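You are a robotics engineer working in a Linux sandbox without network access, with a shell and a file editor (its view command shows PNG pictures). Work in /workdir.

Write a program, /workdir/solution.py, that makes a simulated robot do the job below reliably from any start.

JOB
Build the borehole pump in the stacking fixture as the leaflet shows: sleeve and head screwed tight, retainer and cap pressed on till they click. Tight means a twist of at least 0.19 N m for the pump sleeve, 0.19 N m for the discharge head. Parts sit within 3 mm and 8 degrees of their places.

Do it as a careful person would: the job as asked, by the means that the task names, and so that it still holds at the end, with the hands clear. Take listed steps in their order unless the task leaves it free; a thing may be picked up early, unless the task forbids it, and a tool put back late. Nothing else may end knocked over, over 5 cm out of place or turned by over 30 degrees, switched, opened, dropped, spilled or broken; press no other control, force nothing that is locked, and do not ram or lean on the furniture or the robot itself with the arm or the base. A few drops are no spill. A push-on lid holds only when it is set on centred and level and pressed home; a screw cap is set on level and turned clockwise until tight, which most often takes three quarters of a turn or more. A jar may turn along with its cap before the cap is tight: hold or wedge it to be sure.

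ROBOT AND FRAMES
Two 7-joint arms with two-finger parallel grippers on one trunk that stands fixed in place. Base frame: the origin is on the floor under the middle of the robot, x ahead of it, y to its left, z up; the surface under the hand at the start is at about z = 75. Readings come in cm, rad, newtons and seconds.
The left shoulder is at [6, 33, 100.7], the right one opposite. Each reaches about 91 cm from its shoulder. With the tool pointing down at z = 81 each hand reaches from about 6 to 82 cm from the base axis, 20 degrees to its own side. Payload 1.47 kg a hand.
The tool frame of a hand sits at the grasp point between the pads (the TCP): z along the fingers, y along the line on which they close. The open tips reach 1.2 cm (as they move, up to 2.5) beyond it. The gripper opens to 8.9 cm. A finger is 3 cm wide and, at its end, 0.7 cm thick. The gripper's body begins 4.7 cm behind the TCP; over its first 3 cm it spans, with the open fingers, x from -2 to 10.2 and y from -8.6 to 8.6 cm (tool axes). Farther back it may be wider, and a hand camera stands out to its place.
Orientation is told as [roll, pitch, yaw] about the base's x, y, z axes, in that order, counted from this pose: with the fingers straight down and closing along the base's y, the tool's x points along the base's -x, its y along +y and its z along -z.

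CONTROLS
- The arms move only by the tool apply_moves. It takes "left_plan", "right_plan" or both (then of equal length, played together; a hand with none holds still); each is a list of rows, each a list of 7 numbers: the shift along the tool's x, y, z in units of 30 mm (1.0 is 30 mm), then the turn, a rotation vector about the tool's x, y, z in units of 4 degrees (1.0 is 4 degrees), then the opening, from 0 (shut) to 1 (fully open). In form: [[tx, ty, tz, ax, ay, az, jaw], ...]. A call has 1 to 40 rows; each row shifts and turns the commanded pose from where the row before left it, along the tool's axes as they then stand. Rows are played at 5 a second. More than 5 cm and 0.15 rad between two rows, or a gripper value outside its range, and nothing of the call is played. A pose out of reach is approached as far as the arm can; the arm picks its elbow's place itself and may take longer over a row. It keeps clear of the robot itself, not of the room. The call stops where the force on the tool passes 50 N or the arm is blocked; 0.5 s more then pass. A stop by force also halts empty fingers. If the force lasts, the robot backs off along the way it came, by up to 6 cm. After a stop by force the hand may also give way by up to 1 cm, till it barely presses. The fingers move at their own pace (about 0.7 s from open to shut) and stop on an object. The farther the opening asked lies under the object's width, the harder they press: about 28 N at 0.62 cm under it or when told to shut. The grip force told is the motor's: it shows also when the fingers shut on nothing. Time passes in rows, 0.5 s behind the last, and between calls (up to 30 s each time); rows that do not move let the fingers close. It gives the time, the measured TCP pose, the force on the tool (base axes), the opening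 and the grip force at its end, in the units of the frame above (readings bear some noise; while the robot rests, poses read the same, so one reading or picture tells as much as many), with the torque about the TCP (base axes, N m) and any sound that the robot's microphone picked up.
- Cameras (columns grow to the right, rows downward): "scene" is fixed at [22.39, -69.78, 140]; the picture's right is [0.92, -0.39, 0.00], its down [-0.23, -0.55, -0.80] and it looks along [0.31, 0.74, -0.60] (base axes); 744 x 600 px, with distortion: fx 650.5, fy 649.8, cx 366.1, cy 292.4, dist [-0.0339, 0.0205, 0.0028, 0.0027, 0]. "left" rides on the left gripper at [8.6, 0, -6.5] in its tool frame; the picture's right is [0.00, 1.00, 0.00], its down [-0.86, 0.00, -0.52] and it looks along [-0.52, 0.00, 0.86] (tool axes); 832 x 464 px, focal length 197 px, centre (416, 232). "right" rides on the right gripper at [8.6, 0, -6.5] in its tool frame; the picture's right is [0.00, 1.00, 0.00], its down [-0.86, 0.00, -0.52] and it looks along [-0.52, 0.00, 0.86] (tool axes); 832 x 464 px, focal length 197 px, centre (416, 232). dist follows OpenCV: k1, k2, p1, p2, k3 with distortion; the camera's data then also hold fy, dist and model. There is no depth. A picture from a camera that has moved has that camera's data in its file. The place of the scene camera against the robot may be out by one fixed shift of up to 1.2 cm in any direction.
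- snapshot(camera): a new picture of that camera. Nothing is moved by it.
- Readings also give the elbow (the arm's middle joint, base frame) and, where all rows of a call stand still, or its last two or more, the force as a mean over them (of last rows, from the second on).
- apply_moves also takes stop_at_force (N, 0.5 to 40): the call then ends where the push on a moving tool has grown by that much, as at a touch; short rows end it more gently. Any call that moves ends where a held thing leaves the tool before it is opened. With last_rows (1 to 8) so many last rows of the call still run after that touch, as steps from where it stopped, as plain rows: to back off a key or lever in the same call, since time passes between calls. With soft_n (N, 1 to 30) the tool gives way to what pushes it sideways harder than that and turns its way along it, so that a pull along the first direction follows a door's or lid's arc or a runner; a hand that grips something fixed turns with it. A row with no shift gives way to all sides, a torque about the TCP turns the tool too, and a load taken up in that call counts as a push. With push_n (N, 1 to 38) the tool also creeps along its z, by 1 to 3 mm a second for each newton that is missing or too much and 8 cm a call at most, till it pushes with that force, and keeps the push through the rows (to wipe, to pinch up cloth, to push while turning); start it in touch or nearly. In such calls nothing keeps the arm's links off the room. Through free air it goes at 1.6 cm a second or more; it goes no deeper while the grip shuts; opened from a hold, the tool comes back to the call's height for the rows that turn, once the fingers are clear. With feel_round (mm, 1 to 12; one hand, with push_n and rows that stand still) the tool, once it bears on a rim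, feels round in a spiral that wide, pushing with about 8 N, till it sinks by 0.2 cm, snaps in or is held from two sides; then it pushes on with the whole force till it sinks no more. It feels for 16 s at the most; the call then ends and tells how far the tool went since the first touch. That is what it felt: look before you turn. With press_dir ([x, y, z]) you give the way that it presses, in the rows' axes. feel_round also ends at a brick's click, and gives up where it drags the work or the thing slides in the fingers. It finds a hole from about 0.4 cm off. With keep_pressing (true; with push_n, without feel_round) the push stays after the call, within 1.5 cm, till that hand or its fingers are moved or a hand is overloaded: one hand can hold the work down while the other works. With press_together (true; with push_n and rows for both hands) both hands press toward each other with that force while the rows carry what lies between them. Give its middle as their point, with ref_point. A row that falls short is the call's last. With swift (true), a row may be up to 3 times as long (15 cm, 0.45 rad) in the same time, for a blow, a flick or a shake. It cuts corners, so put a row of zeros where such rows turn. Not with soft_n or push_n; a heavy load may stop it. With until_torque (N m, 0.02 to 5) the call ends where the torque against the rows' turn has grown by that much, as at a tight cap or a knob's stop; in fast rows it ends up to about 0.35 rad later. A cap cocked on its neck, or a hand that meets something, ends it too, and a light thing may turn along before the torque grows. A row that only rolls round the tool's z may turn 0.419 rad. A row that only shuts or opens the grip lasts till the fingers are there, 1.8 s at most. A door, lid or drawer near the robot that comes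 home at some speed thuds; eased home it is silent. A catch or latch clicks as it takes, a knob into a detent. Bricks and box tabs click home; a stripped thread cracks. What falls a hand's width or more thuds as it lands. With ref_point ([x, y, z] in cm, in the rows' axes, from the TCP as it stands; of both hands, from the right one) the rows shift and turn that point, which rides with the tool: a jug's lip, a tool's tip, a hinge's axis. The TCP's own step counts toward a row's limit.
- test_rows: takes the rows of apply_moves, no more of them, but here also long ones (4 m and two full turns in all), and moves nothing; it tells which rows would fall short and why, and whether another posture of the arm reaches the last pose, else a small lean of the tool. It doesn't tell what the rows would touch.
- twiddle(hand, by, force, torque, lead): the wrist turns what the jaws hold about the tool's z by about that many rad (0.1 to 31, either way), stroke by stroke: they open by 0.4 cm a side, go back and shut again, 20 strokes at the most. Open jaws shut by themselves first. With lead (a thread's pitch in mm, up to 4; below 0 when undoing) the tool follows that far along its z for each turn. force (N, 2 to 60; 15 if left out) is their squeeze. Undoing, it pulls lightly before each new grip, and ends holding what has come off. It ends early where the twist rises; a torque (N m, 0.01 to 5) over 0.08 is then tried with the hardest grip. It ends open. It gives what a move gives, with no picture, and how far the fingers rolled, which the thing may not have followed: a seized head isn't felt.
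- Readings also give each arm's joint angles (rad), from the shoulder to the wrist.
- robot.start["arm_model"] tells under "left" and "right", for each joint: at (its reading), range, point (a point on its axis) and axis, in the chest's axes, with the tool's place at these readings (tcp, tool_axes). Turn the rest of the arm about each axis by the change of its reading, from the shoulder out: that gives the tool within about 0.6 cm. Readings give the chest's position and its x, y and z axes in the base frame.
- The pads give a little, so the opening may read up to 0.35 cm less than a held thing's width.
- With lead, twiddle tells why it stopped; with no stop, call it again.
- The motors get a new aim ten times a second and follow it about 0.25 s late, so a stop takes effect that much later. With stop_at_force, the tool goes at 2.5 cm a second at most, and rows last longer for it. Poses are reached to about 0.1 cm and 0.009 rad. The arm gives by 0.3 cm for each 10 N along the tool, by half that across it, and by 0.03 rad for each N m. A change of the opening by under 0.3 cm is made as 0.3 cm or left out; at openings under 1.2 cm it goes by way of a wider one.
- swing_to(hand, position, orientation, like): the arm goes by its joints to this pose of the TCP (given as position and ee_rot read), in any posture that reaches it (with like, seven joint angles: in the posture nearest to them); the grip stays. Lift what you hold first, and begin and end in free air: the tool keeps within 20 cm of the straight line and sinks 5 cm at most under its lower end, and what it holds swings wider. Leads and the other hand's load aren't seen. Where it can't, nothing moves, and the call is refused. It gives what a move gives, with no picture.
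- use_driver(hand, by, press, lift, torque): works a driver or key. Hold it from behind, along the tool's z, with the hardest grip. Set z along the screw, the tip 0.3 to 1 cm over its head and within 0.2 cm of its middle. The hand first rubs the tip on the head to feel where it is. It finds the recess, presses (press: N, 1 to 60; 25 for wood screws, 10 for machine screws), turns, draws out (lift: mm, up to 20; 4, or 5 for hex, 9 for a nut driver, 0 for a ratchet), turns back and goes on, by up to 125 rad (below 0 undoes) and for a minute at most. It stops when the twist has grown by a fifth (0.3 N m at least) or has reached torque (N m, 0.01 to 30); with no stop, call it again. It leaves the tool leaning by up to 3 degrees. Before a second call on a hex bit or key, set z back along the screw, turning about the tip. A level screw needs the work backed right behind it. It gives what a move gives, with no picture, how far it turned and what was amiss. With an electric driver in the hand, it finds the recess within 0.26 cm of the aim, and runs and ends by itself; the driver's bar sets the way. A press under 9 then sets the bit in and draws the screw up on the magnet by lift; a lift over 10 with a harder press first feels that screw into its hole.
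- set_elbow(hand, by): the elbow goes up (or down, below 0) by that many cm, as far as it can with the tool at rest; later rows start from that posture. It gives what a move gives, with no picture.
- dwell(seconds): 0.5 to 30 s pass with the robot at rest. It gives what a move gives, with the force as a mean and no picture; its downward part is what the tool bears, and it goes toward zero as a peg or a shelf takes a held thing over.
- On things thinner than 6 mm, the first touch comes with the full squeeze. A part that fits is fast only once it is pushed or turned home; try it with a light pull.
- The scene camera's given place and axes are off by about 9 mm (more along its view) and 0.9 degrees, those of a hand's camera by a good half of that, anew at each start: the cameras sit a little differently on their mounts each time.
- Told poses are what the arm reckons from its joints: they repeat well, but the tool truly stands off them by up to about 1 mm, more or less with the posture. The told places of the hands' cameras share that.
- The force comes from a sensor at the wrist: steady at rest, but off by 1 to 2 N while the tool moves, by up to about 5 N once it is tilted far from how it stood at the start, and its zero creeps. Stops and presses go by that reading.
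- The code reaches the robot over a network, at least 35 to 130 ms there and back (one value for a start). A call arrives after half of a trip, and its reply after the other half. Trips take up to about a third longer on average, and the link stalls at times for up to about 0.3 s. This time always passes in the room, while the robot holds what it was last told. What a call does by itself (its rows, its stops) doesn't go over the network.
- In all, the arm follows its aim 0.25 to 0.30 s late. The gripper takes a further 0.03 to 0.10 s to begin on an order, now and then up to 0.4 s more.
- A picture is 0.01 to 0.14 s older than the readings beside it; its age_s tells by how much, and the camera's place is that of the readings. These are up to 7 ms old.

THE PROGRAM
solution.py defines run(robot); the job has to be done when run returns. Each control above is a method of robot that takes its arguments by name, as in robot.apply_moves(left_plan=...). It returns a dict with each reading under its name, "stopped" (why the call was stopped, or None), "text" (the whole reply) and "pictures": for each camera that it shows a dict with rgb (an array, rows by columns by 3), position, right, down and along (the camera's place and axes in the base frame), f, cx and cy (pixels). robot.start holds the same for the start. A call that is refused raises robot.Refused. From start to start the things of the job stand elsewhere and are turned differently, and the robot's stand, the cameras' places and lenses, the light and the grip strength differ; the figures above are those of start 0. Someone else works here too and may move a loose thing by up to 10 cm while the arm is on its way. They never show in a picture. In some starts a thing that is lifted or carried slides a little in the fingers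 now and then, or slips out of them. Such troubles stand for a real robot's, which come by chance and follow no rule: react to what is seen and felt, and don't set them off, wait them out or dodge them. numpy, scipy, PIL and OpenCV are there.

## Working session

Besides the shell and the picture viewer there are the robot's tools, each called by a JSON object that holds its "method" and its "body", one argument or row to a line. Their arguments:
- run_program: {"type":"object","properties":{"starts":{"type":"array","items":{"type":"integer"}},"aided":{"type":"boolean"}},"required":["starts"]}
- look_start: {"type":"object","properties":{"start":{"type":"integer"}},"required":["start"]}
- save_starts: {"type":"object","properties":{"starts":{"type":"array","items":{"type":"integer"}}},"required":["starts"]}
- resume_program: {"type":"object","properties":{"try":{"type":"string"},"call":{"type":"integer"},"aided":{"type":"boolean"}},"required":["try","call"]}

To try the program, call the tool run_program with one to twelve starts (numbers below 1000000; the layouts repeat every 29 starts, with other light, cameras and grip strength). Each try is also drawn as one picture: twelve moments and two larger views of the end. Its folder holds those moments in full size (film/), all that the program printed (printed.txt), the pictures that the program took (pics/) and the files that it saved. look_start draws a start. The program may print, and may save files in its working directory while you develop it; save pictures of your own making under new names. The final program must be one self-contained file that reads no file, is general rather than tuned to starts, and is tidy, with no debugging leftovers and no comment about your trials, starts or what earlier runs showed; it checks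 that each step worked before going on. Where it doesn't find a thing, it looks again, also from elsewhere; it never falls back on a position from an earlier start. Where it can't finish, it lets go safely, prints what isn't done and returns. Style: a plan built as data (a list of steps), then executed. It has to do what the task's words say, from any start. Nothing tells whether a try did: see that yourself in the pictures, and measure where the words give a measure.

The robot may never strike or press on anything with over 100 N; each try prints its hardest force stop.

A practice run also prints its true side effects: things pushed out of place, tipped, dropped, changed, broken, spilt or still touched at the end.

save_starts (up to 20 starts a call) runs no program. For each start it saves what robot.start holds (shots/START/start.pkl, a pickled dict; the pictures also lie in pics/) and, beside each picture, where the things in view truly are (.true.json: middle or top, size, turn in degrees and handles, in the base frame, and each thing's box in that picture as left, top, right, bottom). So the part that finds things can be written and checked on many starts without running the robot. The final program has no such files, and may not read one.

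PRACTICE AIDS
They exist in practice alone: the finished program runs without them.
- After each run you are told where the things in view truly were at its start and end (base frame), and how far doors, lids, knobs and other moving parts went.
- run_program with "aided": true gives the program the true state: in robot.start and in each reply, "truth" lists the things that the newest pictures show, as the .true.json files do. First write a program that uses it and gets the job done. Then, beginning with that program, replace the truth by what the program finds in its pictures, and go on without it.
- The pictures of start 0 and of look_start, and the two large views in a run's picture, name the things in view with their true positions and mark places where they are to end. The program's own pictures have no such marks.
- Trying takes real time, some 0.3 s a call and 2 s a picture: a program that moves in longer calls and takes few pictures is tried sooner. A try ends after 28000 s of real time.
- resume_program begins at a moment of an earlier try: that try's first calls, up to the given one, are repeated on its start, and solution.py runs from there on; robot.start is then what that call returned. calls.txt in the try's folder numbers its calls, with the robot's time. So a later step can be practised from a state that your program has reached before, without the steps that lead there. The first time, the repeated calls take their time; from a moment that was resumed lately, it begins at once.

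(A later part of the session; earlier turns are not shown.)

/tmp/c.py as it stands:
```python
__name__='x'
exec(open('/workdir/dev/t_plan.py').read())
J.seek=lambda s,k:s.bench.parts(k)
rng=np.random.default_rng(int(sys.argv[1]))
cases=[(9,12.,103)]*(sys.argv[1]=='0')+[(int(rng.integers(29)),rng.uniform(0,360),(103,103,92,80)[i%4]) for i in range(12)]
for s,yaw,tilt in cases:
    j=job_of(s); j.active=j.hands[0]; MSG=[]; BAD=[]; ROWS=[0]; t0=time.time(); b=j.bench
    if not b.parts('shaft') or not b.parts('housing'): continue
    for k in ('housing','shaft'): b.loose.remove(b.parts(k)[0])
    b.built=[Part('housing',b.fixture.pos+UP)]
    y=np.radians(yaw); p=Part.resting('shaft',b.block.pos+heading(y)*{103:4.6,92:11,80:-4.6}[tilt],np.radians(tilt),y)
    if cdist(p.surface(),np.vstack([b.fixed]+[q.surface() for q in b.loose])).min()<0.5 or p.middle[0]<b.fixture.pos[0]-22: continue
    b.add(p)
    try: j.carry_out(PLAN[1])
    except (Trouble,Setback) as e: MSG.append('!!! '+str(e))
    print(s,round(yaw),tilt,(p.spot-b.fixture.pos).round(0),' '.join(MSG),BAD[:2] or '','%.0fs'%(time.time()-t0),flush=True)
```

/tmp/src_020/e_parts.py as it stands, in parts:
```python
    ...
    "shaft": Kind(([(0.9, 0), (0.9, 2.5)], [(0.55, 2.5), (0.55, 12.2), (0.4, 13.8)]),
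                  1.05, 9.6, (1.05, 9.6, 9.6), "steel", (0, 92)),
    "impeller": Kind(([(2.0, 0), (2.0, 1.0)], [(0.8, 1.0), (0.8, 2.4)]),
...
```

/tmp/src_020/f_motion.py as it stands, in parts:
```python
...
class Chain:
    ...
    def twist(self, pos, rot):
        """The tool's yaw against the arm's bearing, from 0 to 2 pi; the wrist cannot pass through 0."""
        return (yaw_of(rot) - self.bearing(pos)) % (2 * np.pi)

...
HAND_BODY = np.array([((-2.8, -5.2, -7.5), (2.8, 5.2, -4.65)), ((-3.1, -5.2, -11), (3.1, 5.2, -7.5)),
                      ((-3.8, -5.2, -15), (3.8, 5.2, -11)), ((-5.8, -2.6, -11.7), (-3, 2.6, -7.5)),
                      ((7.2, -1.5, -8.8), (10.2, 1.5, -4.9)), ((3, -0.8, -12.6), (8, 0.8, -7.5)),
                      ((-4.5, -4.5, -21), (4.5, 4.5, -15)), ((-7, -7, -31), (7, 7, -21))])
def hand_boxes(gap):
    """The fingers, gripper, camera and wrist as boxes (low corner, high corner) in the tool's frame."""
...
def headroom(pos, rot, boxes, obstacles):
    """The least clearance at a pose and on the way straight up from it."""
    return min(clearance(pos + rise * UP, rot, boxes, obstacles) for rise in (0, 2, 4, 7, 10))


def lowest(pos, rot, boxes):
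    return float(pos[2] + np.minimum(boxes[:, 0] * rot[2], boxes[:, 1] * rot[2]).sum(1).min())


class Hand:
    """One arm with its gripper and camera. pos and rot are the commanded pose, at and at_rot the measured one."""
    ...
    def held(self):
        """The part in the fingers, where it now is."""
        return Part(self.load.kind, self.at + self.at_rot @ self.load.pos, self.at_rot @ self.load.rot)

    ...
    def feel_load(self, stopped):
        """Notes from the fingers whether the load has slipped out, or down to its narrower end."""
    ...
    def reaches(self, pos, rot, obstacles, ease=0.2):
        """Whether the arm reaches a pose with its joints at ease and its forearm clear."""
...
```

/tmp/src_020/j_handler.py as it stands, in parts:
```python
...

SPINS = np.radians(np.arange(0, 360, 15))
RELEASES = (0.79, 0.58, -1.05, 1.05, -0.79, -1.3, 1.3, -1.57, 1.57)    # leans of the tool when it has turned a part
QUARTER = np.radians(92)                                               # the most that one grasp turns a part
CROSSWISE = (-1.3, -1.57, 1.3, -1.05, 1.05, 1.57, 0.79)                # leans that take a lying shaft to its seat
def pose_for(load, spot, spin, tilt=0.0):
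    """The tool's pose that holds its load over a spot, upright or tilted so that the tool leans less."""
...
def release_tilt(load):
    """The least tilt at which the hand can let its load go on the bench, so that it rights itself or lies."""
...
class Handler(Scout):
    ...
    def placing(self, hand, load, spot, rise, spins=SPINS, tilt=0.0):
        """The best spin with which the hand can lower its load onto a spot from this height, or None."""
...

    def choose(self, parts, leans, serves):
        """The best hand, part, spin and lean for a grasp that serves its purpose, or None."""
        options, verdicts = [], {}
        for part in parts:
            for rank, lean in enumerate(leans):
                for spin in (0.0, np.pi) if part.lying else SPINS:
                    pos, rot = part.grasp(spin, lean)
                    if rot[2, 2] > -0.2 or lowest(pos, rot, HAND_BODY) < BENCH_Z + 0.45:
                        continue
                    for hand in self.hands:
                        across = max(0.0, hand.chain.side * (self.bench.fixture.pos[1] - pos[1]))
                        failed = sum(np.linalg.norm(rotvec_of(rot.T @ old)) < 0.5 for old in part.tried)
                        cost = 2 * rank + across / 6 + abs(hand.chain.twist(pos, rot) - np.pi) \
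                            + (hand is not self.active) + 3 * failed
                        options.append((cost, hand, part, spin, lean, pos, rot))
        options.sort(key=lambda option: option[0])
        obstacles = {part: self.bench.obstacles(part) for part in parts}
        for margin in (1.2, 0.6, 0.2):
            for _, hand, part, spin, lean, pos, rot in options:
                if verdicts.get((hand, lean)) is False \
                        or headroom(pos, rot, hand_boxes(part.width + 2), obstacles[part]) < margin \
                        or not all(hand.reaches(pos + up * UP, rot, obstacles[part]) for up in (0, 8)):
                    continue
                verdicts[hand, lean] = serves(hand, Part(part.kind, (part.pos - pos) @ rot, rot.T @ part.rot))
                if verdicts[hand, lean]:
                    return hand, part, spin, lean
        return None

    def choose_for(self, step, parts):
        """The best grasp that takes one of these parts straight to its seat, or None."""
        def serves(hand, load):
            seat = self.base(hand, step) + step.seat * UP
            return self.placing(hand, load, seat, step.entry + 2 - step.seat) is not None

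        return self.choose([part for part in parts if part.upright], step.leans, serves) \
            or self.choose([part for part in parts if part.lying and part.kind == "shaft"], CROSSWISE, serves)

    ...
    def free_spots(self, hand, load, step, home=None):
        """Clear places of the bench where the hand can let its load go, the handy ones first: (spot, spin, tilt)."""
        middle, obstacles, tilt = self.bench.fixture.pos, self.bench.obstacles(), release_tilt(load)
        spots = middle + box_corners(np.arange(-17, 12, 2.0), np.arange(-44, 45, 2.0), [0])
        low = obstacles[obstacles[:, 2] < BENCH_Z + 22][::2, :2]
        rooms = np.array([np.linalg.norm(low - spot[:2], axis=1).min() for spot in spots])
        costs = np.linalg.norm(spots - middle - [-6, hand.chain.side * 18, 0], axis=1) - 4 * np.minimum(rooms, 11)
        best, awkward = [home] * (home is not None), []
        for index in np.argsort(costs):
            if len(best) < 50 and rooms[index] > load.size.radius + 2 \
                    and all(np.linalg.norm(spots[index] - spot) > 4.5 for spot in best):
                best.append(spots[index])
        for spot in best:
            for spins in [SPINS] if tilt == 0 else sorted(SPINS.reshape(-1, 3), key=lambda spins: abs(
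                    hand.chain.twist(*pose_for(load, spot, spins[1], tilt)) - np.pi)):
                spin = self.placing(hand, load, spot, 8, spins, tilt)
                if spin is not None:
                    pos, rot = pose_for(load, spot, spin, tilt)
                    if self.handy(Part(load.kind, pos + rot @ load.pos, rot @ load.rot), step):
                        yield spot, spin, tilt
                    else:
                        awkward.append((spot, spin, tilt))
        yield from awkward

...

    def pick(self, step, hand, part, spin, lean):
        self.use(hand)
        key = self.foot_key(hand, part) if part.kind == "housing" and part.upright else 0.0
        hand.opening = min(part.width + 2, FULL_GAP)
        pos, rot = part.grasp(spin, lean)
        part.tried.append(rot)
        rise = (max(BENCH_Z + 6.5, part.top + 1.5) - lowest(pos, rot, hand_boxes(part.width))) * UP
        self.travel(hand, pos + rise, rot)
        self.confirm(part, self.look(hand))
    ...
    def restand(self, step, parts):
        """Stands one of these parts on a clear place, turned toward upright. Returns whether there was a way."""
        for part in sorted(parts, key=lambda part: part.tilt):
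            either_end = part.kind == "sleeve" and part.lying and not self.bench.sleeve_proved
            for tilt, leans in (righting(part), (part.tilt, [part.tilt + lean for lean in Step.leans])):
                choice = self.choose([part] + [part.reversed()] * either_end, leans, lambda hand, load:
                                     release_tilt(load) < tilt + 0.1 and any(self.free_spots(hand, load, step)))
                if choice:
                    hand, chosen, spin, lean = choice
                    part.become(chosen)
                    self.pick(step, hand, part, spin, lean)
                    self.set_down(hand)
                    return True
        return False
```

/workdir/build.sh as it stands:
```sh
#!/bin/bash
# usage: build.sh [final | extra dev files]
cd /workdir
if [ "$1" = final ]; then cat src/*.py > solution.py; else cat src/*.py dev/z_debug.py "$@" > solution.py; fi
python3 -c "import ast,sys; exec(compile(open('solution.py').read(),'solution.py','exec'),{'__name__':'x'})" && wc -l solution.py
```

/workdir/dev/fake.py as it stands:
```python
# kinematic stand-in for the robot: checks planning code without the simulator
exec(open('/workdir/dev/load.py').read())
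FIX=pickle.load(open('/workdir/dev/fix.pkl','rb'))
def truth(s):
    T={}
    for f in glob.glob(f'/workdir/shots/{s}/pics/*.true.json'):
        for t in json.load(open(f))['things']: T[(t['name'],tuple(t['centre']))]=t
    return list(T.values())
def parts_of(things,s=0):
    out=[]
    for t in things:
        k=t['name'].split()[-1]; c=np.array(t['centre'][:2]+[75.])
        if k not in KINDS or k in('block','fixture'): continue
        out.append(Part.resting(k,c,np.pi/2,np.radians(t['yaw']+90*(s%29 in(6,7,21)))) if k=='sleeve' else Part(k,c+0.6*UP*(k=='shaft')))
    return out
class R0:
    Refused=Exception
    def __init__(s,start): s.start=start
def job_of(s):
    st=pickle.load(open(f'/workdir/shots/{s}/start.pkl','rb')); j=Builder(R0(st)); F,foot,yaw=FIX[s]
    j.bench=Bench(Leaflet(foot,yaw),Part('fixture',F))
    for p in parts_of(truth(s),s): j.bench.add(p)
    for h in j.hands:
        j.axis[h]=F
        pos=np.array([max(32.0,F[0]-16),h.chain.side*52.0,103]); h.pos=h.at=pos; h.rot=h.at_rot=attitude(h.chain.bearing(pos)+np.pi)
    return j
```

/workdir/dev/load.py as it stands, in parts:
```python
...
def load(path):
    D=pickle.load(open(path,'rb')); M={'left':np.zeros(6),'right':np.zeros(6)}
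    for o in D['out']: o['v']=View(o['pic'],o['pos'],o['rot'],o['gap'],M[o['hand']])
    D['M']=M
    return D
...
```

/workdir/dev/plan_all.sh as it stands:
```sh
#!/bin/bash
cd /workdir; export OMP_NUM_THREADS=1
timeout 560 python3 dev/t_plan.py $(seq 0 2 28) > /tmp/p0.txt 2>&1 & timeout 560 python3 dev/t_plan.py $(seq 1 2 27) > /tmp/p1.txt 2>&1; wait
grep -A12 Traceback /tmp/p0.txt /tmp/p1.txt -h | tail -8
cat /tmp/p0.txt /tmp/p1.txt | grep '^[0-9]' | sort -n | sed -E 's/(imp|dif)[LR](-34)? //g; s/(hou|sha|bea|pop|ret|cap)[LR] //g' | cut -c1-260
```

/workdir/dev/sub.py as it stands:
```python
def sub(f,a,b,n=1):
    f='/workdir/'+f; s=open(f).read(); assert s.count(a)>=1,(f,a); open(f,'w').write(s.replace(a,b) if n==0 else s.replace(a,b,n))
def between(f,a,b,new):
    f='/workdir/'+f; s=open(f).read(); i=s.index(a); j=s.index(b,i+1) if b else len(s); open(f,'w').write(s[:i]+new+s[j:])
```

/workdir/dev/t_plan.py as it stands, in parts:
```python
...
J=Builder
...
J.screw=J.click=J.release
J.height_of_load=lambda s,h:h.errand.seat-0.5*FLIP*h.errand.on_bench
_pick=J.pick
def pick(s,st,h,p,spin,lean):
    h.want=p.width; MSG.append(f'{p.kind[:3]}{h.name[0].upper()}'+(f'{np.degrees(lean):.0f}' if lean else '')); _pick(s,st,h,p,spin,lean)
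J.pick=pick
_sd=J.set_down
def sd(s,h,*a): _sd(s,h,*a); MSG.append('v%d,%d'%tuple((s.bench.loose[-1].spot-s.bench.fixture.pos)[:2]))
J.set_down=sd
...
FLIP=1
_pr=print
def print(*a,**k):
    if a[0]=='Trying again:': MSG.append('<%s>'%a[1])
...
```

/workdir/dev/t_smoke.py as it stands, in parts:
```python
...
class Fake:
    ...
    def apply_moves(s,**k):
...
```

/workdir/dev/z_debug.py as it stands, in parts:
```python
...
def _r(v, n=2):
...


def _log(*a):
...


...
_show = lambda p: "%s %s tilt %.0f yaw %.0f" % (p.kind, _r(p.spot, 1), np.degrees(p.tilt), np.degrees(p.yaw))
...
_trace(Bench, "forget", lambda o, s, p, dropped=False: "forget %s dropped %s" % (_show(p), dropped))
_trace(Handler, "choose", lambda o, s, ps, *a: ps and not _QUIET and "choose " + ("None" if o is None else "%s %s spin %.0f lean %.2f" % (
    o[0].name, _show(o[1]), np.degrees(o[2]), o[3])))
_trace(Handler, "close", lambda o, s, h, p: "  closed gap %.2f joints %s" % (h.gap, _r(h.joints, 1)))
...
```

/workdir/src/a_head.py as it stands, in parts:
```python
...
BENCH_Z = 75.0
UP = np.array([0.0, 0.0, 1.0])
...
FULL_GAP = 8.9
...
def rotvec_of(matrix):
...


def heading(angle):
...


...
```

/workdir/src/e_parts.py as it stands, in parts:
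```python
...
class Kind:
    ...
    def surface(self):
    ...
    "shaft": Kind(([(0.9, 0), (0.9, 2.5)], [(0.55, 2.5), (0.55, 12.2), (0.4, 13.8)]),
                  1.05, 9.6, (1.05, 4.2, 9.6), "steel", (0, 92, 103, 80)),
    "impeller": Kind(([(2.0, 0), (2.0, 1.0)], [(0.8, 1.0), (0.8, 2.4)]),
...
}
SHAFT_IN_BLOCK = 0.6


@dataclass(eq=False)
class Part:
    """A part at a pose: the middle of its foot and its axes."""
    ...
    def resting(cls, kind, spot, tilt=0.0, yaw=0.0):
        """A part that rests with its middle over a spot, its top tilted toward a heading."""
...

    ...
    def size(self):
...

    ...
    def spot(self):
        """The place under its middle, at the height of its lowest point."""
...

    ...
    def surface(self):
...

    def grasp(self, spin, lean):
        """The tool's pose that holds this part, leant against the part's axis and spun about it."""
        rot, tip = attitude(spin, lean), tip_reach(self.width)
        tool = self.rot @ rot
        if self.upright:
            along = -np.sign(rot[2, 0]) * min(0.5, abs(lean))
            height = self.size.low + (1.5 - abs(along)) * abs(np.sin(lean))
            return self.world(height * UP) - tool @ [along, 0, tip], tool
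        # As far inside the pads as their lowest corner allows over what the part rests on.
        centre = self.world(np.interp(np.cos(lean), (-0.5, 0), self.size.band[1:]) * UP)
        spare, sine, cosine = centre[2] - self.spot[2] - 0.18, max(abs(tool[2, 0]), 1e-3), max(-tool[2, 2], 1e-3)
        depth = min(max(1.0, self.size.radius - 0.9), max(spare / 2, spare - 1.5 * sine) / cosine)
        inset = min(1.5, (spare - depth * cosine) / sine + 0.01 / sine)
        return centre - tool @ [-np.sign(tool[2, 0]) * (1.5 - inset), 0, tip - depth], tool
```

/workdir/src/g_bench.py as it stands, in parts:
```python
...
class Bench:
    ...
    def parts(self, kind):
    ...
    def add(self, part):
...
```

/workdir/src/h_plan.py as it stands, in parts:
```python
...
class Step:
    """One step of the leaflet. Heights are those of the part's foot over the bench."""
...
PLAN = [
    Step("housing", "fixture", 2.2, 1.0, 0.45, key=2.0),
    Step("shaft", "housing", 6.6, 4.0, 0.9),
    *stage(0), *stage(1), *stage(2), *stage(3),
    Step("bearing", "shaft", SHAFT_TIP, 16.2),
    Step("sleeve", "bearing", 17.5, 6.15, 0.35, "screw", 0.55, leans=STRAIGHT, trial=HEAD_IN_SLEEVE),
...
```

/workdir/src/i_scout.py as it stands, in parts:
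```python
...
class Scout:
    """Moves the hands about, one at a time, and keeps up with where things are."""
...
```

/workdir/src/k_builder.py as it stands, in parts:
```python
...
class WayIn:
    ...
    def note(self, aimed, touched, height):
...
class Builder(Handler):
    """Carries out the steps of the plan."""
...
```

```bash
cd /workdir && cat > /tmp/e.py <<'E'
exec(open('dev/sub.py').read())
sub('src/e_parts.py','(1.05, 4.2, 9.6)','(1.05, 9.6, 9.6)')
sub('src/e_parts.py','np.interp(np.cos(lean), (-0.5, 0), self.size.band[1:]) * UP','(self.size.band[2 if np.cos(lean) > 0 else 1] - lower) * UP')
sub('src/e_parts.py','''    def grasp(self, spin, lean):
        """The tool's pose that holds this part, leant against the part's axis and spun about it."""
''','''    def grips(self, lean):
        """The ways to hold this part with this lean, as (spin, lean, lower)."""
        lowers = (0.0, 1.8, 3.6, 5.4) if self.lying and self.kind == "shaft" else (0.0,)
        return [(spin, lean, lower) for spin in ((0.0, np.pi) if self.lying else SPINS) for lower in lowers]

    def grasp(self, spin, lean, lower):
        """The tool's pose that holds this part: spun about its axis, leant against it, and that much lower on it."""
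''')
sub('src/e_parts.py','SHAFT_IN_BLOCK = 0.6\n','SHAFT_IN_BLOCK = 0.6\nSPINS = np.radians(np.arange(0, 360, 15))\n')
sub('src/j_handler.py','SPINS = np.radians(np.arange(0, 360, 15))\n','')
between('src/j_handler.py','    def choose(self','    def choose_for(','''    def choose(self, parts, leans, serves):
        """The best hand, part and grip for a grasp that serves its purpose, or None."""
        options, verdicts = [], {}
        for part in parts:
            for rank, lean in enumerate(leans):
                for grip in part.grips(lean):
                    pos, rot = part.grasp(*grip)
                    if rot[2, 2] > -0.2 or lowest(pos, rot, HAND_BODY) < BENCH_Z + 0.45:
                        continue
                    for hand in self.hands:
                        across = max(0.0, hand.chain.side * (self.bench.fixture.pos[1] - pos[1]))
                        failed = sum(np.linalg.norm(rotvec_of(rot.T @ old)) < 0.5 for old in part.tried)
                        cost = 2 * rank + 3 * grip[2] + across / 6 + abs(hand.chain.twist(pos, rot) - np.pi) \\
                            + (hand is not self.active) + 3 * failed
                        options.append((cost, hand, part, grip, pos, rot))
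        options.sort(key=lambda option: option[0])
        obstacles = {part: self.bench.obstacles(part) for part in parts}
        for margin in (1.2, 0.6, 0.2):
            for _, hand, part, grip, pos, rot in options:
                if verdicts.get((hand, grip[1:])) is False \\
                        or headroom(pos, rot, hand_boxes(part.width + 2), obstacles[part]) < margin \\
                        or not all(hand.reaches(pos + up * UP, rot, obstacles[part]) for up in (0, 8)):
                    continue
                verdicts[hand, grip[1:]] = serves(hand, Part(part.kind, (part.pos - pos) @ rot, rot.T @ part.rot))
                if verdicts[hand, grip[1:]]:
                    return hand, part, grip
        return None

''')
sub('src/j_handler.py','def pick(self, step, hand, part, spin, lean):','def pick(self, step, hand, part, grip):')
sub('src/j_handler.py','pos, rot = part.grasp(spin, lean)','pos, rot = part.grasp(*grip)',0)
sub('src/j_handler.py','hand, chosen, spin, lean = choice','hand, chosen, grip = choice')
sub('src/j_handler.py','self.pick(step, hand, part, spin, lean)','self.pick(step, hand, part, grip)')
sub('dev/t_plan.py','''def pick(s,st,h,p,spin,lean):
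    h.want=p.width;''','''def pick(s,st,h,p,g):
    lean=g[1]; h.want=p.width;''')
sub('dev/t_plan.py',"if lean else '')); _pick(s,st,h,p,spin,lean)","if lean else '')+(f'/{g[2]}' if g[2] else '')); _pick(s,st,h,p,g)")
sub('dev/z_debug.py','''"%s %s spin %.0f lean %.2f" % (
    o[0].name, _show(o[1]), np.degrees(o[2]), o[3])''','''"%s %s spin %.0f lean %.2f lower %.1f" % (
    o[0].name, _show(o[1]), np.degrees(o[2][0]), *o[2][1:])''')
E
python3 /tmp/e.py; export OMP_NUM_THREADS=1; (timeout 500 python3 /tmp/c.py 0 > /tmp/c0.txt 2>&1 & timeout 500 python3 /tmp/c.py 1 > /tmp/c1.txt 2>&1; wait); cat /tmp/c0.txt /tmp/c1.txt;  (timeout 200 python3 /tmp/c.py 2 > /tmp/c0.txt 2>&1 & timeout 200 python3 /tmp/c.py 3 > /tmp/c1.txt 2>&1; wait); cat /tmp/c0.txt /tmp/c1.txt
```

```text
9 12 103 [12. 15.  0.] impL v1,28 !!! the shaft cannot be taken hold of  12s
24 97 103 [ 6. 16.  0.] shaL-74  3s
2 293 92 [14.  6.  0.] !!! the shaft cannot be taken hold of  6s
0 329 80 [-1. 21.  0.] shaL-74/5.4  1s
16 294 92 [10.  7.  0.] shaL-90  1s
27 1 80 [ 3. 17.  0.] shaL-90/1.8  1s
5 195 80 [12. 22.  0.] shaL74/5.4  3s
23 112 92 [ 2. 26.  0.] shaL33 v-7,16 shaL  3s
7 147 103 [ 6. 18.  0.] shaR-74  1s
24 198 103 [ 2. 10.  0.] shaL-90  2s
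0 194 80 [ 8. 20.  0.] shaL74/1.8  2s
9 109 103 [ 6. 18.  0.] shaL-74  3s
3 48 92 [ 8. 28.  0.] shaL-74  1s
24 107 103 [ 5. 16.  0.] shaL-74  3s
7 293 103 [12. 11.  0.] shaL-90  1s
13 216 92 [-0. 14.  0.] shaL-74  1s
2 262 80 [11. 21.  0.] shaL-74/5.4  1s
5 99 103 [ 7. 26.  0.] shaL-74  2s
12 152 103 [ 6. 14.  0.] shaR-74  6s
18 246 80 [ 9. 19.  0.] shaL-74/5.4  1s
2 288 103 [11. 12.  0.] shaL103/1.8 v-13,40 shaL107 v-12,39 shaL107 v-12,39 shaL107 v-12,39 shaL107 v-12,39 shaL107 v-12,39 shaL107 v-12,39 shaL107 v-12,39 shaL107 v-12,39 !!! the shaft cannot be taken hold of  140s
25 34 92 [11. 27.  0.] shaL-74/3.6  1s
18 58 103 [ 9. 18.  0.] shaL-90  2s
13 264 103 [ 8. 16.  0.] shaL-74  1s
0 141 92 [-5. 26.  0.] shaL-90/3.6  1s
3 186 80 [ 5. 20.  0.] shaR-74/5.4  1s
12 266 103 [10.  7.  0.] shaL-90  1s
21 102 92 [ 6. 22.  0.] shaL-74  1s
27 233 80 [10. 21.  0.] shaL45/5.4 [[64.0, 11.0, 94.0]] 1s
```

```bash
cd /workdir && cat > /tmp/d.py <<'E'
exec(open('/workdir/dev/fake.py').read())
for s,yaw,tilt in ((9,12,103),):
    j=job_of(s); b=j.bench
    for k in ('housing','shaft'): b.loose.remove(b.parts(k)[0])
    b.built=[Part('housing',b.fixture.pos+UP)]
    y=np.radians(yaw); p=Part.resting('shaft',b.block.pos+heading(y)*{103:4.6,92:11,80:-4.6}[tilt],np.radians(tilt),y)
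    for lean in sorted(p.tilt+np.array(Step.leans))[2:]:
      for lower in (0,1.8,3.6):
        out=[]
        for spin in (0,np.pi):
            for sg in (1,-1):
                pos,rot=p.grasp(spin,sg*lean,lower)
                if rot[2,2]>-0.2: continue
                B=hand_boxes(3.05)
                out.append('%.1f/%.1f/%.1f %s'%(headroom(pos,rot,B,b.fixed),headroom(pos,rot,B,b.block.surface()),headroom(pos,rot,B,b.obstacles(p)),[int(bool(h.reaches(pos,rot,b.obstacles(p)))) for h in j.hands]))
        print(s,round(lean,2),lower,out)
# which layouts can take a lying shaft crosswise at all
for s in range(29):
    j=job_of(s); b=j.bench
    for k in ('housing','shaft'):
        if b.parts(k): b.loose.remove(b.parts(k)[0])
    b.built=[Part('housing',b.fixture.pos+UP)]
    p=Part.resting('shaft',b.fixture.pos+[0,20,0],np.radians(92),0.0); ok=[]
    for h in j.hands:
        for lean in CROSSWISE:
            pos,rot=p.grasp(0.0,lean,0)
            if rot[2,2]>-0.2: pos,rot=p.grasp(np.pi,lean,0)
            if j.placing(h,Part('shaft',(p.pos-pos)@rot,rot.T@p.rot),j.axis[h]+4*UP,4.6) is not None: ok.append(h.name[0]+str(lean))
    print(s,b.fixture.pos[:2].round(0),' '.join(ok))
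E
python3 /tmp/d.py
```

```text
9 1.54 0 ['-1.3/1.7/-1.3 [0, 0]', '-1.3/1.7/-1.3 [1, 0]']
9 1.54 1.8 ['-1.1/0.5/-1.1 [0, 0]', '-0.2/0.5/-0.2 [1, 0]']
9 1.54 3.6 ['-0.1/0.5/-0.1 [0, 0]', '-0.0/0.5/-0.0 [1, 0]']
9 1.8 0 ['-0.6/1.7/-0.6 [0, 0]', '-0.6/1.7/-0.6 [1, 0]']
9 1.8 1.8 ['-0.2/0.2/-0.2 [0, 0]', '-0.2/0.2/-0.2 [1, 0]']
9 1.8 3.6 ['1.3/0.6/0.6 [0, 0]', '-0.2/0.6/-0.2 [1, 1]']
9 2.06 0 ['-0.6/1.8/-0.6 [0, 0]', '-0.6/1.8/-0.6 [1, 1]']
9 2.06 1.8 ['-0.2/0.3/-0.2 [0, 0]', '-0.2/0.3/-0.2 [1, 1]']
9 2.06 3.6 ['1.3/0.2/0.2 [0, 0]', '0.5/0.2/0.2 [1, 1]']
9 2.32 0 ['-0.5/1.3/-0.5 [0, 0]', '-0.5/2.0/-0.5 [0, 1]']
9 2.32 1.8 ['0.1/0.4/0.1 [0, 0]', '0.1/0.4/0.1 [0, 1]']
9 2.32 3.6 ['1.4/0.0/0.0 [0, 0]', '1.4/0.0/0.0 [0, 1]']
0 [53. 10.] l-1.3 l-1.57 l1.3 l-1.05 l1.05 l1.57 l0.79 r-1.3 r-1.57 r1.3 r-1.05 r1.05 r1.57 r0.79
1 [53. 15.] l-1.3 l-1.57 l1.3 l-1.05 l1.05 l1.57 l0.79 r-1.3 r-1.57 r1.3 r-1.05 r1.05 r1.57 r0.79
2 [43.  5.] l-1.3 l-1.57 l1.3 l-1.05 l1.05 l1.57 l0.79 r-1.3 r-1.57 r1.3 r-1.05 r1.05 r1.57 r0.79
3 [43. -0.] l-1.3 l-1.57 l1.3 l-1.05 l1.05 l1.57 l0.79 r-1.3 r-1.57 r1.3 r-1.05 r1.05 r1.57 r0.79
4 [63. 10.] l-1.3 l-1.57 l1.3 l-1.05 l1.05 l1.57 l0.79 r-1.3 r-1.57 r1.3 r-1.05 r1.05 r1.57 r0.79
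5 [63.  4.] l-1.3 l-1.57 l1.3 l-1.05 l1.05 l1.57 l0.79 r-1.3 r-1.57 r1.3 r-1.05 r1.05 r1.57 r0.79
6 [53. -0.] l-1.3 l-1.57 l1.3 l-1.05 l1.05 l1.57 l0.79 r-1.3 r-1.57 r1.3 r-1.05 r1.05 r1.57 r0.79
7 [42.  0.] l-1.3 l-1.57 l1.3 l-1.05 l1.05 l1.57 l0.79 r-1.3 r-1.57 r1.3 r-1.05 r1.05 r1.57 r0.79
8 [53. 10.] l-1.3 l-1.57 l1.3 l-1.05 l1.05 l1.57 l0.79 r-1.3 r-1.57 r1.3 r-1.05 r1.05 r1.57 r0.79
9 [48. -0.] l-1.3 l-1.57 l1.3 l-1.05 l1.05 l1.57 l0.79 r-1.3 r-1.57 r1.3 r-1.05 r1.05 r1.57 r0.79
10 [43. 15.] l-1.3 l-1.57 l1.3 l-1.05 l1.05 l1.57 l0.79 r-1.3 r-1.57 r1.3 r-1.05 r1.05 r1.57 r0.79
11 [48. -0.] l-1.3 l-1.57 l1.3 l-1.05 l1.05 l1.57 l0.79 r-1.3 r-1.57 r1.3 r-1.05 r1.05 r1.57 r0.79
12 [58.  0.] l-1.3 l-1.57 l1.3 l-1.05 l1.05 l1.57 l0.79 r-1.3 r-1.57 r1.3 r-1.05 r1.05 r1.57 r0.79
13 [58.  4.] l-1.3 l-1.57 l1.3 l-1.05 l1.05 l1.57 l0.79 r-1.3 r-1.57 r1.3 r-1.05 r1.05 r1.57 r0.79
14 [53. 10.] l-1.3 l-1.57 l1.3 l-1.05 l1.05 l1.57 l0.79 r-1.3 r-1.57 r1.3 r-1.05 r1.05 r1.57 r0.79
15 [43.  0.] l-1.3 l-1.57 l1.3 l-1.05 l1.05 l1.57 l0.79 r-1.3 r-1.57 r1.3 r-1.05 r1.05 r1.57 r0.79
16 [43. -0.] l-1.3 l-1.57 l1.3 l-1.05 l1.05 l1.57 l0.79 r-1.3 r-1.57 r1.3 r-1.05 r1.05 r1.57 r0.79
17 [58. 10.] l-1.3 l-1.57 l1.3 l-1.05 l1.05 l1.57 l0.79 r-1.3 r-1.57 r1.3 r-1.05 r1.05 r1.57 r0.79
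18 [48.  0.] l-1.3 l-1.57 l1.3 l-1.05 l1.05 l1.57 l0.79 r-1.3 r-1.57 r1.3 r-1.05 r1.05 r1.57 r0.79
19 [57.  5.] l-1.3 l-1.57 l1.3 l-1.05 l1.05 l1.57 l0.79 r-1.3 r-1.57 r1.3 r-1.05 r1.05 r1.57 r0.79
20 [58.  9.] l-1.3 l-1.57 l1.3 l-1.05 l1.05 l1.57 l0.79 r-1.3 r-1.57 r1.3 r-1.05 r1.05 r1.57 r0.79
21 [48. 10.] l-1.3 l-1.57 l1.3 l-1.05 l1.05 l1.57 l0.79 r-1.3 r-1.57 r1.3 r-1.05 r1.05 r1.57 r0.79
22 [47. -0.] l-1.3 l-1.57 l1.3 l-1.05 l1.05 l1.57 l0.79 r-1.3 r-1.57 r1.3 r-1.05 r1.05 r1.57 r0.79
23 [53. -0.] l-1.3 l-1.57 l1.3 l-1.05 l1.05 l1.57 l0.79 r-1.3 r-1.57 r1.3 r-1.05 r1.05 r1.57 r0.79
24 [53. -5.] l-1.3 l-1.57 l1.3 l-1.05 l1.05 l1.57 l0.79 r-1.3 r-1.57 r1.3 r-1.05 r1.05 r1.57 r0.79
25 [43. 10.] l-1.3 l-1.57 l1.3 l-1.05 l1.05 l1.57 l0.79 r-1.3 r-1.57 r1.3 r-1.05 r1.05 r1.57 r0.79
26 [58.  0.] l-1.3 l-1.57 l1.3 l-1.05 l1.05 l1.57 l0.79 r-1.3 r-1.57 r1.3 r-1.05 r1.05 r1.57 r0.79
27 [63. 10.] l-1.3 l-1.57 l1.3 l-1.05 l1.05 l1.57 l0.79 r-1.3 r-1.57 r1.3 r-1.05 r1.05 r1.57 r0.79
28 [53. -0.] l-1.3 l-1.57 l1.3 l-1.05 l1.05 l1.57 l0.79 r-1.3 r-1.57 r1.3 r-1.05 r1.05 r1.57 r0.79
```

```bash
cd /workdir && cat > /tmp/d.py <<'E'
exec(open('/workdir/dev/fake.py').read())
s,yaw,tilt=2,288,103
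j=job_of(s); b=j.bench
for k in ('housing','shaft'): b.loose.remove(b.parts(k)[0])
b.built=[Part('housing',b.fixture.pos+UP)]
y=np.radians(yaw); p=Part.resting('shaft',b.block.pos+heading(y)*4.6,np.radians(tilt),y)
pos,rot=p.grasp(0.0,1.8,1.8); load=Part('shaft',(p.pos-pos)@rot,rot.T@p.rot)
print(np.degrees(release_tilt(load)))
h=j.hands[0]
H=j.handy
def handy(part,step):
    o=H(part,step); print('handy',part.spot.round(1),np.degrees([part.tilt,part.yaw]).round(),part.rot[:,1].round(2),o); return o
j.handy=handy
for i,pl in enumerate(j.free_spots(h,load,PLAN[1])):
    print(pl); break
E
timeout 25 python3 -u /tmp/d.py | head -20
```

```text
92.0
handy [30.  44.8 75.7] [  92. -150.] [ 0.5  -0.87 -0.  ] False
handy [30.  44.8 75.7] [  92. -135.] [ 0.71 -0.71 -0.  ] False
handy [30.  44.8 75.7] [ 92. 165.] [-0.26 -0.97 -0.  ] False
handy [36.  46.8 75.7] [  92. -150.] [ 0.5  -0.87 -0.  ] True
(array([36. , 46.8, 75. ]), np.float64(3.6651914291880923), np.float64(1.6057029118347832))
```

```bash
cd /workdir && cat > /tmp/e.py <<'E'
exec(open('dev/sub.py').read())
sub('src/j_handler.py','for margin in (1.2, 0.6, 0.2):','for margin in (1.2, 0.6, 0.1):')
sub('src/j_handler.py','''                    pos, rot = pose_for(load, spot, spin, tilt)
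                    if self.handy(Part(load.kind, pos + rot @ load.pos, rot @ load.rot), step):
''','''                    part = Part(load.kind, np.zeros(3), pose_for(load, spot, spin, tilt)[1] @ load.rot)
                    if self.handy(Part(load.kind, spot - part.spot, part.rot), step):
''')
E
python3 /tmp/e.py; export OMP_NUM_THREADS=1; (timeout 200 python3 /tmp/c.py 0 > /tmp/c0.txt 2>&1 & timeout 200 python3 /tmp/c.py 2 > /tmp/c1.txt 2>&1; wait); cat /tmp/c0.txt /tmp/c1.txt | grep -v "shaL-74  \|shaL-90  "
cat > dev/x_shaft.py <<'E'


# rehearsal: lets the shaft go once, just over its block; only the first two steps
del PLAN[2:]
_play = Hand.play
_DROP = dict(count=0)


def _dropping(self, poses, **options):
    if self.load is not None and self.load.kind == "shaft" and not options and len(poses) > 6 and not _DROP["count"]:
        _DROP["count"] += 1
        rng = np.random.default_rng(int(abs(self.robot.start["left_position"][0] * 1000)))
        _play(self, [(self.pos + np.r_[rng.uniform(-0.7, 0.7, 2), 3.0], self.rot)] * 2)
        stations = [(self.pos, self.rot)] + [(self.pos + np.r_[rng.uniform(-1.5, 1.5, 2), 1.0], self.rot)] * 3
        rows = [[*((p1 - p0) @ r0 / 3.0), *(np.degrees(rotvec_of(r0.T @ r1)) / 4), min(1, (self.gap + 4) / FULL_GAP)]
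                for (p0, r0), (p1, r1) in zip(stations, stations[1:])]
        self.note(self.robot.apply_moves(**{self.name + "_plan": np.array(rows).tolist()}))
        self.pos, self.rot = stations[-1]
        _log("DROP", self.load.kind, "at", _r(self.held().spot, 1))
        self.feel_load("left the tool")
    return _play(self, poses, **options)


Hand.play = _dropping
Scout.missing = lambda self, _m=Scout.missing: [k for k in (lambda kinds: [kinds.remove(p.kind) for p in self.bench.built + self.bench.loose + [h.load for h in self.hands if h.load] if p.kind in kinds] and kinds or kinds)(list(_ALL))]
_ALL = ["housing", "shaft"] + ["impeller", "diffuser"] * 4 + ["bearing", "sleeve", "head", "poppet", "retainer", "cap"]
Builder.make_room = lambda self: None
E
./build.sh dev/x_shaft.py
```

```text
9 12 103 [12. 15.  0.] impL v1,28 !!! the shaft cannot be taken hold of  13s
2 293 92 [14.  6.  0.] !!! the shaft cannot be taken hold of  7s
0 329 80 [-1. 21.  0.] shaL-74/5.4  1s
27 1 80 [ 3. 17.  0.] shaL-90/1.8  1s
5 195 80 [12. 22.  0.] shaL74/5.4  3s
2 262 80 [11. 21.  0.] shaL-74/5.4  2s
12 152 103 [ 6. 14.  0.] shaR-74  7s
18 246 80 [ 9. 19.  0.] shaL-74/5.4  1s
2186 solution.py
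```

```bash
cd /workdir && cat /tmp/c1.txt; sed -e 's/^cases=.*/cases=[(2,288.,103),(9,12.,103)]/' /tmp/c.py > /tmp/c2.py; sed -i 's/^    try: j.carry_out(PLAN\[1\])/    import cProfile,pstats; pr=cProfile.Profile(); pr.enable()\n    try: j.carry_out(PLAN[1])/' /tmp/c2.py; cat >> /tmp/c2.py <<'E'
    pr.disable(); pstats.Stats(pr).sort_stats('cumtime').print_stats(12)
E
OMP_NUM_THREADS=1 timeout 560 python3 /tmp/c2.py 0 | grep -v "^$" | cut -c1-150
```

```text
24 107 103 [ 5. 16.  0.] shaL-74  3s
7 293 103 [12. 11.  0.] shaL-90  1s
13 216 92 [-0. 14.  0.] shaL-74  1s
2 262 80 [11. 21.  0.] shaL-74/5.4  2s
5 99 103 [ 7. 26.  0.] shaL-74  3s
12 152 103 [ 6. 14.  0.] shaR-74  7s
18 246 80 [ 9. 19.  0.] shaL-74/5.4  1s
2 288 103 [11. 12.  0.] shaL103/1.8 v-13,40 shaL107 v-12,39 shaL107 v-12,39 shaL107 v-12,39 shaL107 v-12,39 shaL107 v-12,39 shaL107 v-12,39 shaL107 v-
         23856078 function calls (23828118 primitive calls) in 177.673 seconds
   Ordered by: cumulative time
   List reduced from 275 to 12 due to restriction <12>
   ncalls  tottime  percall  cumtime  percall filename:lineno(function)
        1    0.000    0.000  177.672  177.672 <string>:1994(carry_out)
        1    0.000    0.000  177.672  177.672 <string>:1982(build)
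        1    0.000    0.000  177.672  177.672 <string>:1776(fetch)
        9    0.002    0.000  159.780   17.753 <string>:1721(restand)
       36    0.878    0.024  135.553    3.765 <string>:1605(free_spots)
        9    0.000    0.000  126.548   14.061 <string>:24(sd)
        9    0.001    0.000  126.547   14.061 <string>:1695(set_down)
     2906    0.332    0.000  108.980    0.038 <string>:1545(placing)
    16156    0.086    0.000   86.335    0.005 {built-in method builtins.all}
    14380    2.680    0.000   84.922    0.006 <string>:1024(reaches)
    12713   15.379    0.001   77.393    0.006 <string>:829(solve)
1872/1848    0.438    0.000   63.777    0.035 <string>:1562(choose)
9 12 103 [12. 15.  0.] impL v1,28 !!! the shaft cannot be taken hold of  11s
         405681 function calls (400804 primitive calls) in 11.330 seconds
   Ordered by: cumulative time
   List reduced from 279 to 12 due to restriction <12>
   ncalls  tottime  percall  cumtime  percall filename:lineno(function)
        1    0.000    0.000   11.329   11.329 <string>:1994(carry_out)
        1    0.000    0.000   11.329   11.329 <string>:1982(build)
        1    0.000    0.000   11.329   11.329 <string>:1776(fetch)
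    11/10    0.037    0.003   10.785    1.079 <string>:1562(choose)
      982    0.008    0.000   10.145    0.010 <string>:878(headroom)
8489/3617    0.036    0.000   10.138    0.003 {built-in method builtins.min}
     5892    0.098    0.000   10.113    0.002 <string>:880(<genexpr>)
     4961    2.005    0.000   10.053    0.002 <string>:871(clearance)
        3    0.001    0.000    8.109    2.703 <string>:1721(restand)
     4898    2.736    0.001    6.859    0.001 <string>:865(box_distances)
    40303    4.877    0.000    4.877    0.000 {method 'reduce' of 'numpy.ufunc' objects}
        4    0.001    0.000    3.349    0.837 <string>:1590(choose_for)
```

```bash
cd /workdir && cat > /tmp/c3.py <<'E'
__name__='x'
exec(open('/workdir/dev/t_plan.py').read())
J.seek=lambda s,k:s.bench.parts(k)
s,yaw,tilt=2,288.,103
j=job_of(s); j.active=j.hands[0]; MSG=[]; BAD=[]; ROWS=[0]; b=j.bench
for k in ('housing','shaft'): b.loose.remove(b.parts(k)[0])
b.built=[Part('housing',b.fixture.pos+UP)]
y=np.radians(yaw); p=Part.resting('shaft',b.block.pos+heading(y)*4.6,np.radians(tilt),y); b.add(p)
H=j.handy; N=[0]
def handy(part,step):
    o=H(part,step); N[0]+=1
    if N[0]<25: _pr('handy',part.spot.round(1),np.degrees([part.tilt,part.yaw]).round(),part.rot[:,0].round(2),o)
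    return o
j.handy=handy
j.restand(PLAN[1],[p]); _pr(MSG,N)
E
OMP_NUM_THREADS=1 timeout 560 python3 /tmp/c3.py
```

```text
handy [30.  44.8 75. ] [  92. -150.] [ 0.03  0.02 -1.  ] False
handy [30.  44.8 75. ] [  92. -135.] [ 0.02  0.02 -1.  ] False
handy [30.  44.8 75. ] [ 92. 165.] [ 0.03 -0.01 -1.  ] False
handy [36.  46.8 75. ] [  92. -150.] [ 0.03  0.02 -1.  ] True
handy [30.  44.8 75. ] [  92. -150.] [ 0.5  -0.87 -0.  ] False
handy [30.  44.8 75. ] [  92. -135.] [ 0.71 -0.71 -0.  ] False
handy [30.  44.8 75. ] [ 92. 165.] [-0.26 -0.97 -0.  ] False
handy [36.  46.8 75. ] [  92. -150.] [ 0.5  -0.87 -0.  ] False
handy [36.  46.8 75. ] [  92. -135.] [ 0.71 -0.71 -0.  ] False
handy [36.  46.8 75. ] [ 92. 165.] [-0.26 -0.97 -0.  ] False
handy [36.  46.8 75. ] [ 92. -90.] [ 1. -0. -0.] False
handy [36.  46.8 75. ] [ 92. 120.] [-0.87 -0.5  -0.  ] False
handy [36.  46.8 75. ] [ 92. -45.] [ 0.71  0.71 -0.  ] False
handy [36.  46.8 75. ] [92. 75.] [-0.97  0.26 -0.  ] False
handy [34.  26.8 75. ] [ 92. 165.] [-0.26 -0.97 -0.  ] False
handy [34.  26.8 75. ] [ 92. 180.] [-0. -1. -0.] False
handy [42.  26.8 75. ] [ 92. 165.] [-0.26 -0.97 -0.  ] False
handy [42.  26.8 75. ] [ 92. 180.] [-0. -1. -0.] False
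handy [42.  26.8 75. ] [  92. -135.] [ 0.71 -0.71 -0.  ] False
handy [42.  26.8 75. ] [92. 45.] [-0.71  0.71 -0.  ] False
handy [42.  48.8 75. ] [  92. -150.] [ 0.5  -0.87 -0.  ] False
handy [42.  48.8 75. ] [  92. -135.] [ 0.71 -0.71 -0.  ] False
handy [42.  48.8 75. ] [ 92. 165.] [-0.26 -0.97 -0.  ] False
handy [42.  48.8 75. ] [ 92. -90.] [ 1. -0. -0.] False
['shaL103/1.8', 'v-13,40'] [110]
```

```bash
cd /workdir && cat > /tmp/e.py <<'E'
exec(open('dev/sub.py').read())
sub('src/j_handler.py','''                    part = Part(load.kind, np.zeros(3), pose_for(load, spot, spin, tilt)[1] @ load.rot)
                    if self.handy(Part(load.kind, spot - part.spot, part.rot), step):
''','''                    held = Part(load.kind, spot, pose_for(load, spot, spin, tilt)[1] @ load.rot)
                    if self.handy(Part.resting(load.kind, spot, tilt, held.yaw), step):
''')
E
python3 /tmp/e.py; OMP_NUM_THREADS=1 timeout 560 python3 /tmp/c3.py | tail -3; dev/plan_all.sh
```

```text
handy [30.  44.8 75. ] [ 92. 165.] [ 0.03 -0.01 -1.  ] False
handy [36.  46.8 75. ] [  92. -150.] [ 0.03  0.02 -1.  ] True
['shaL103/1.8', 'v-7,42'] [8]
  File "/workdir/dev/t_plan.py", line 46, in plan
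    if j.bench.parts(st.kind): j.carry_out(st)
                               ~~~~~~~~~~~^^^^
  File "<string>", line 1997, in carry_out
  File "<string>", line 1989, in build
  File "<string>", line 1781, in fetch
  File "<string>", line 1804, in try_out
TypeError: unsupported operand type(s) for -: 'float' and 'NoneType'
```

```bash
cd /workdir && python3 - <<'E'
exec(open('dev/sub.py').read())
sub('dev/t_plan.py',"[:2]))\nJ.set_down","[:2])); return 0.0\nJ.set_down")
sub('dev/t_plan.py',"h.errand.seat-0.5*FLIP*h.errand.on_bench","h.errand.seat-0.3*FLIP*h.errand.on_bench")
E
dev/plan_all.sh
```

```text
0 difR-15 sleR-74 v-13,-16 heaR v-11,-30 sleR123 v-12,-16 sleL45 v-12,18 sleL heaR  1856 37s
1 sleL-90 v-3,34 heaR v3,-18 heaL v3,-18 sleL123 v-13,18 sleR45 v-11,-14 sleL heaR popR-15  1971 20s
2 sleR45 v-5,-36 impR-15 impR-43 heaR v-14,-1 sleR123 v-11,-18 sleL-74 v-7,18 sleL heaL popR-30  1869 18s
3 sleR45 v-5,-18 heaR v15,-33 sleR123 v-5,-18 sleL-74 v-15,11 sleL heaR popR-15 capR-30 v-5,-18  2005 34s
4 sleL33 v-13,16 difR-15 heaL v-14,-19 sleL123 v-14,16 sleR-60 v-1,-18 sleL heaL popR-15 capR-43 v-7,-18  2045 58s
5 sleL45 v-13,12 heaR v4,-44 sleL123 v-7,18 sleR45 v-5,-18 sleL heaR v-5,-18 heaL retR-15 v-7,-18 v-5,-18  2202 27s
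6 sleR-74 v-3,-16 heaR v5,-24 sleR123 v-7,-17 sleL45 v-11,19 sleL heaR  1877 55s
7 sleR-90 v-1,-28 beaL-15 heaR v4,-17 sleR123 v-9,-18 sleL-74 v-7,18 sleL heaR popR-15  1992 16s
8 beaL-15 sleR45 v-7,-18 heaR v-16,0 sleR123 v-7,-18 sleL45 v-12,18 sleL heaL  1852 16s
9 sleL60 v1,28 impL-30 heaL v-3,-14 sleL123 v-7,20 sleR45 v-17,-12 sleR heaR  1862 20s
10 houL-15 impL-30 impR-30 difR-15 sleR45 v-7,-18 heaR v-2,-31 sleR123 v-7,-18 sleL45 v-7,24 sleL heaR  1885 25s
11 sleR-74 v-5,-18 heaL v9,6 sleR123 v-4,-17 sleL45 v-11,20 sleL heaL  1926 16s
12 sleR45 v-6,-16 heaR v18,-36 sleR123 v-7,-18 sleL45 v-4,18 sleL heaR  1894 18s
13 sleR45 v-7,-18 heaR v6,-13 sleR123 v-7,-18 sleR45 v-7,-18 sleR heaR popR-15  1858 30s
14 sleR74 v-15,-22 heaR v3,-13 sleR123 v-15,-22 sleL-60 v-7,26 sleL heaR  1849 21s
15 sleL45 v11,24 impL-30 difL-15 beaL-30 heaR-15 v-11,-16 heaL v-11,-16 sleL123 v-17,12 sleR-74 v-17,-4 sleR heaR popR30  1989 27s
16 sleR45 v-3,-18 retR-43 v-17,8 houR-15 difR-30 beaL-15 heaR-15 v-11,-30 heaL v-11,-30 sleR123 v-1,-18 sleL-60 v-9,22 sleL heaL  2197 46s
17 sleL-74 v-9,32 beaL-15 heaL v-12,9 sleL123 v-6,22 sleR-60 v-4,-18 sleL heaL popR-15 v-5,-18  1968 25s
18 difR-15 sleR45 v-13,-22 heaR v1,-24 sleR123 v-13,-22 sleL-90 v-7,20 sleL heaR  1853 20s
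19 sleR45 v-1,-26 heaR v-9,-39 sleR123 v0,-20 sleR45 v0,-26 sleR heaR  1800 22s
20 sleL-90 v-9,20 houL-15 impL-15 difL-15 heaR v-5,-20 heaL v-5,-20 sleL123 v-13,18 sleR-60 v-17,-24 sleL heaR  2116 121s
21 sleR45 v-5,-14 beaL-15 heaR v16,-31 sleR123 v-7,-18 sleL45 v-7,18 sleL heaR  1903 22s
22 impL-15 impL-30 sleR45 v-4,-18 heaR v-8,-30 sleR123 v-5,-17 sleL60 v-17,12 sleL heaR  1908 15s
23 sleR45 v1,-18 difR-15 heaR v-10,-25 sleR123 v1,-18 sleL60 v-9,18 sleL heaR  1866 22s
24 sleR-90 v-1,-26 heaR v-14,-26 sleR123 v-1,-26 sleL60 v-7,20 sleL heaR  1886 18s
25 impL-15 impR-30 difR-30 sleR45 v-17,-8 heaR v0,-15 sleR123 v-17,-8 sleL45 v-13,18 sleR heaR  1884 28s
26 sleL45 v-5,18 heaR v-11,-22 heaL v-11,-22 sleL123 v-5,18 sleL45 v-5,18 sleL heaR  1829 18s
27 impL-30 sleR60 v-7,-18 heaR v1,-40 sleR123 v-3,-22 sleR45 v-7,-18 sleL heaR v-3,-22 heaL v-5,-18  1957 61s
28 difR-15 sleR45 v-17,-12 heaR v-5,-20 sleR123 v-17,-12 sleL45 v-13,18 sleL heaR  1888 14s
```

```bash
cd /workdir && ./build.sh dev/x_shaft.py
```

```text
2186 solution.py
```

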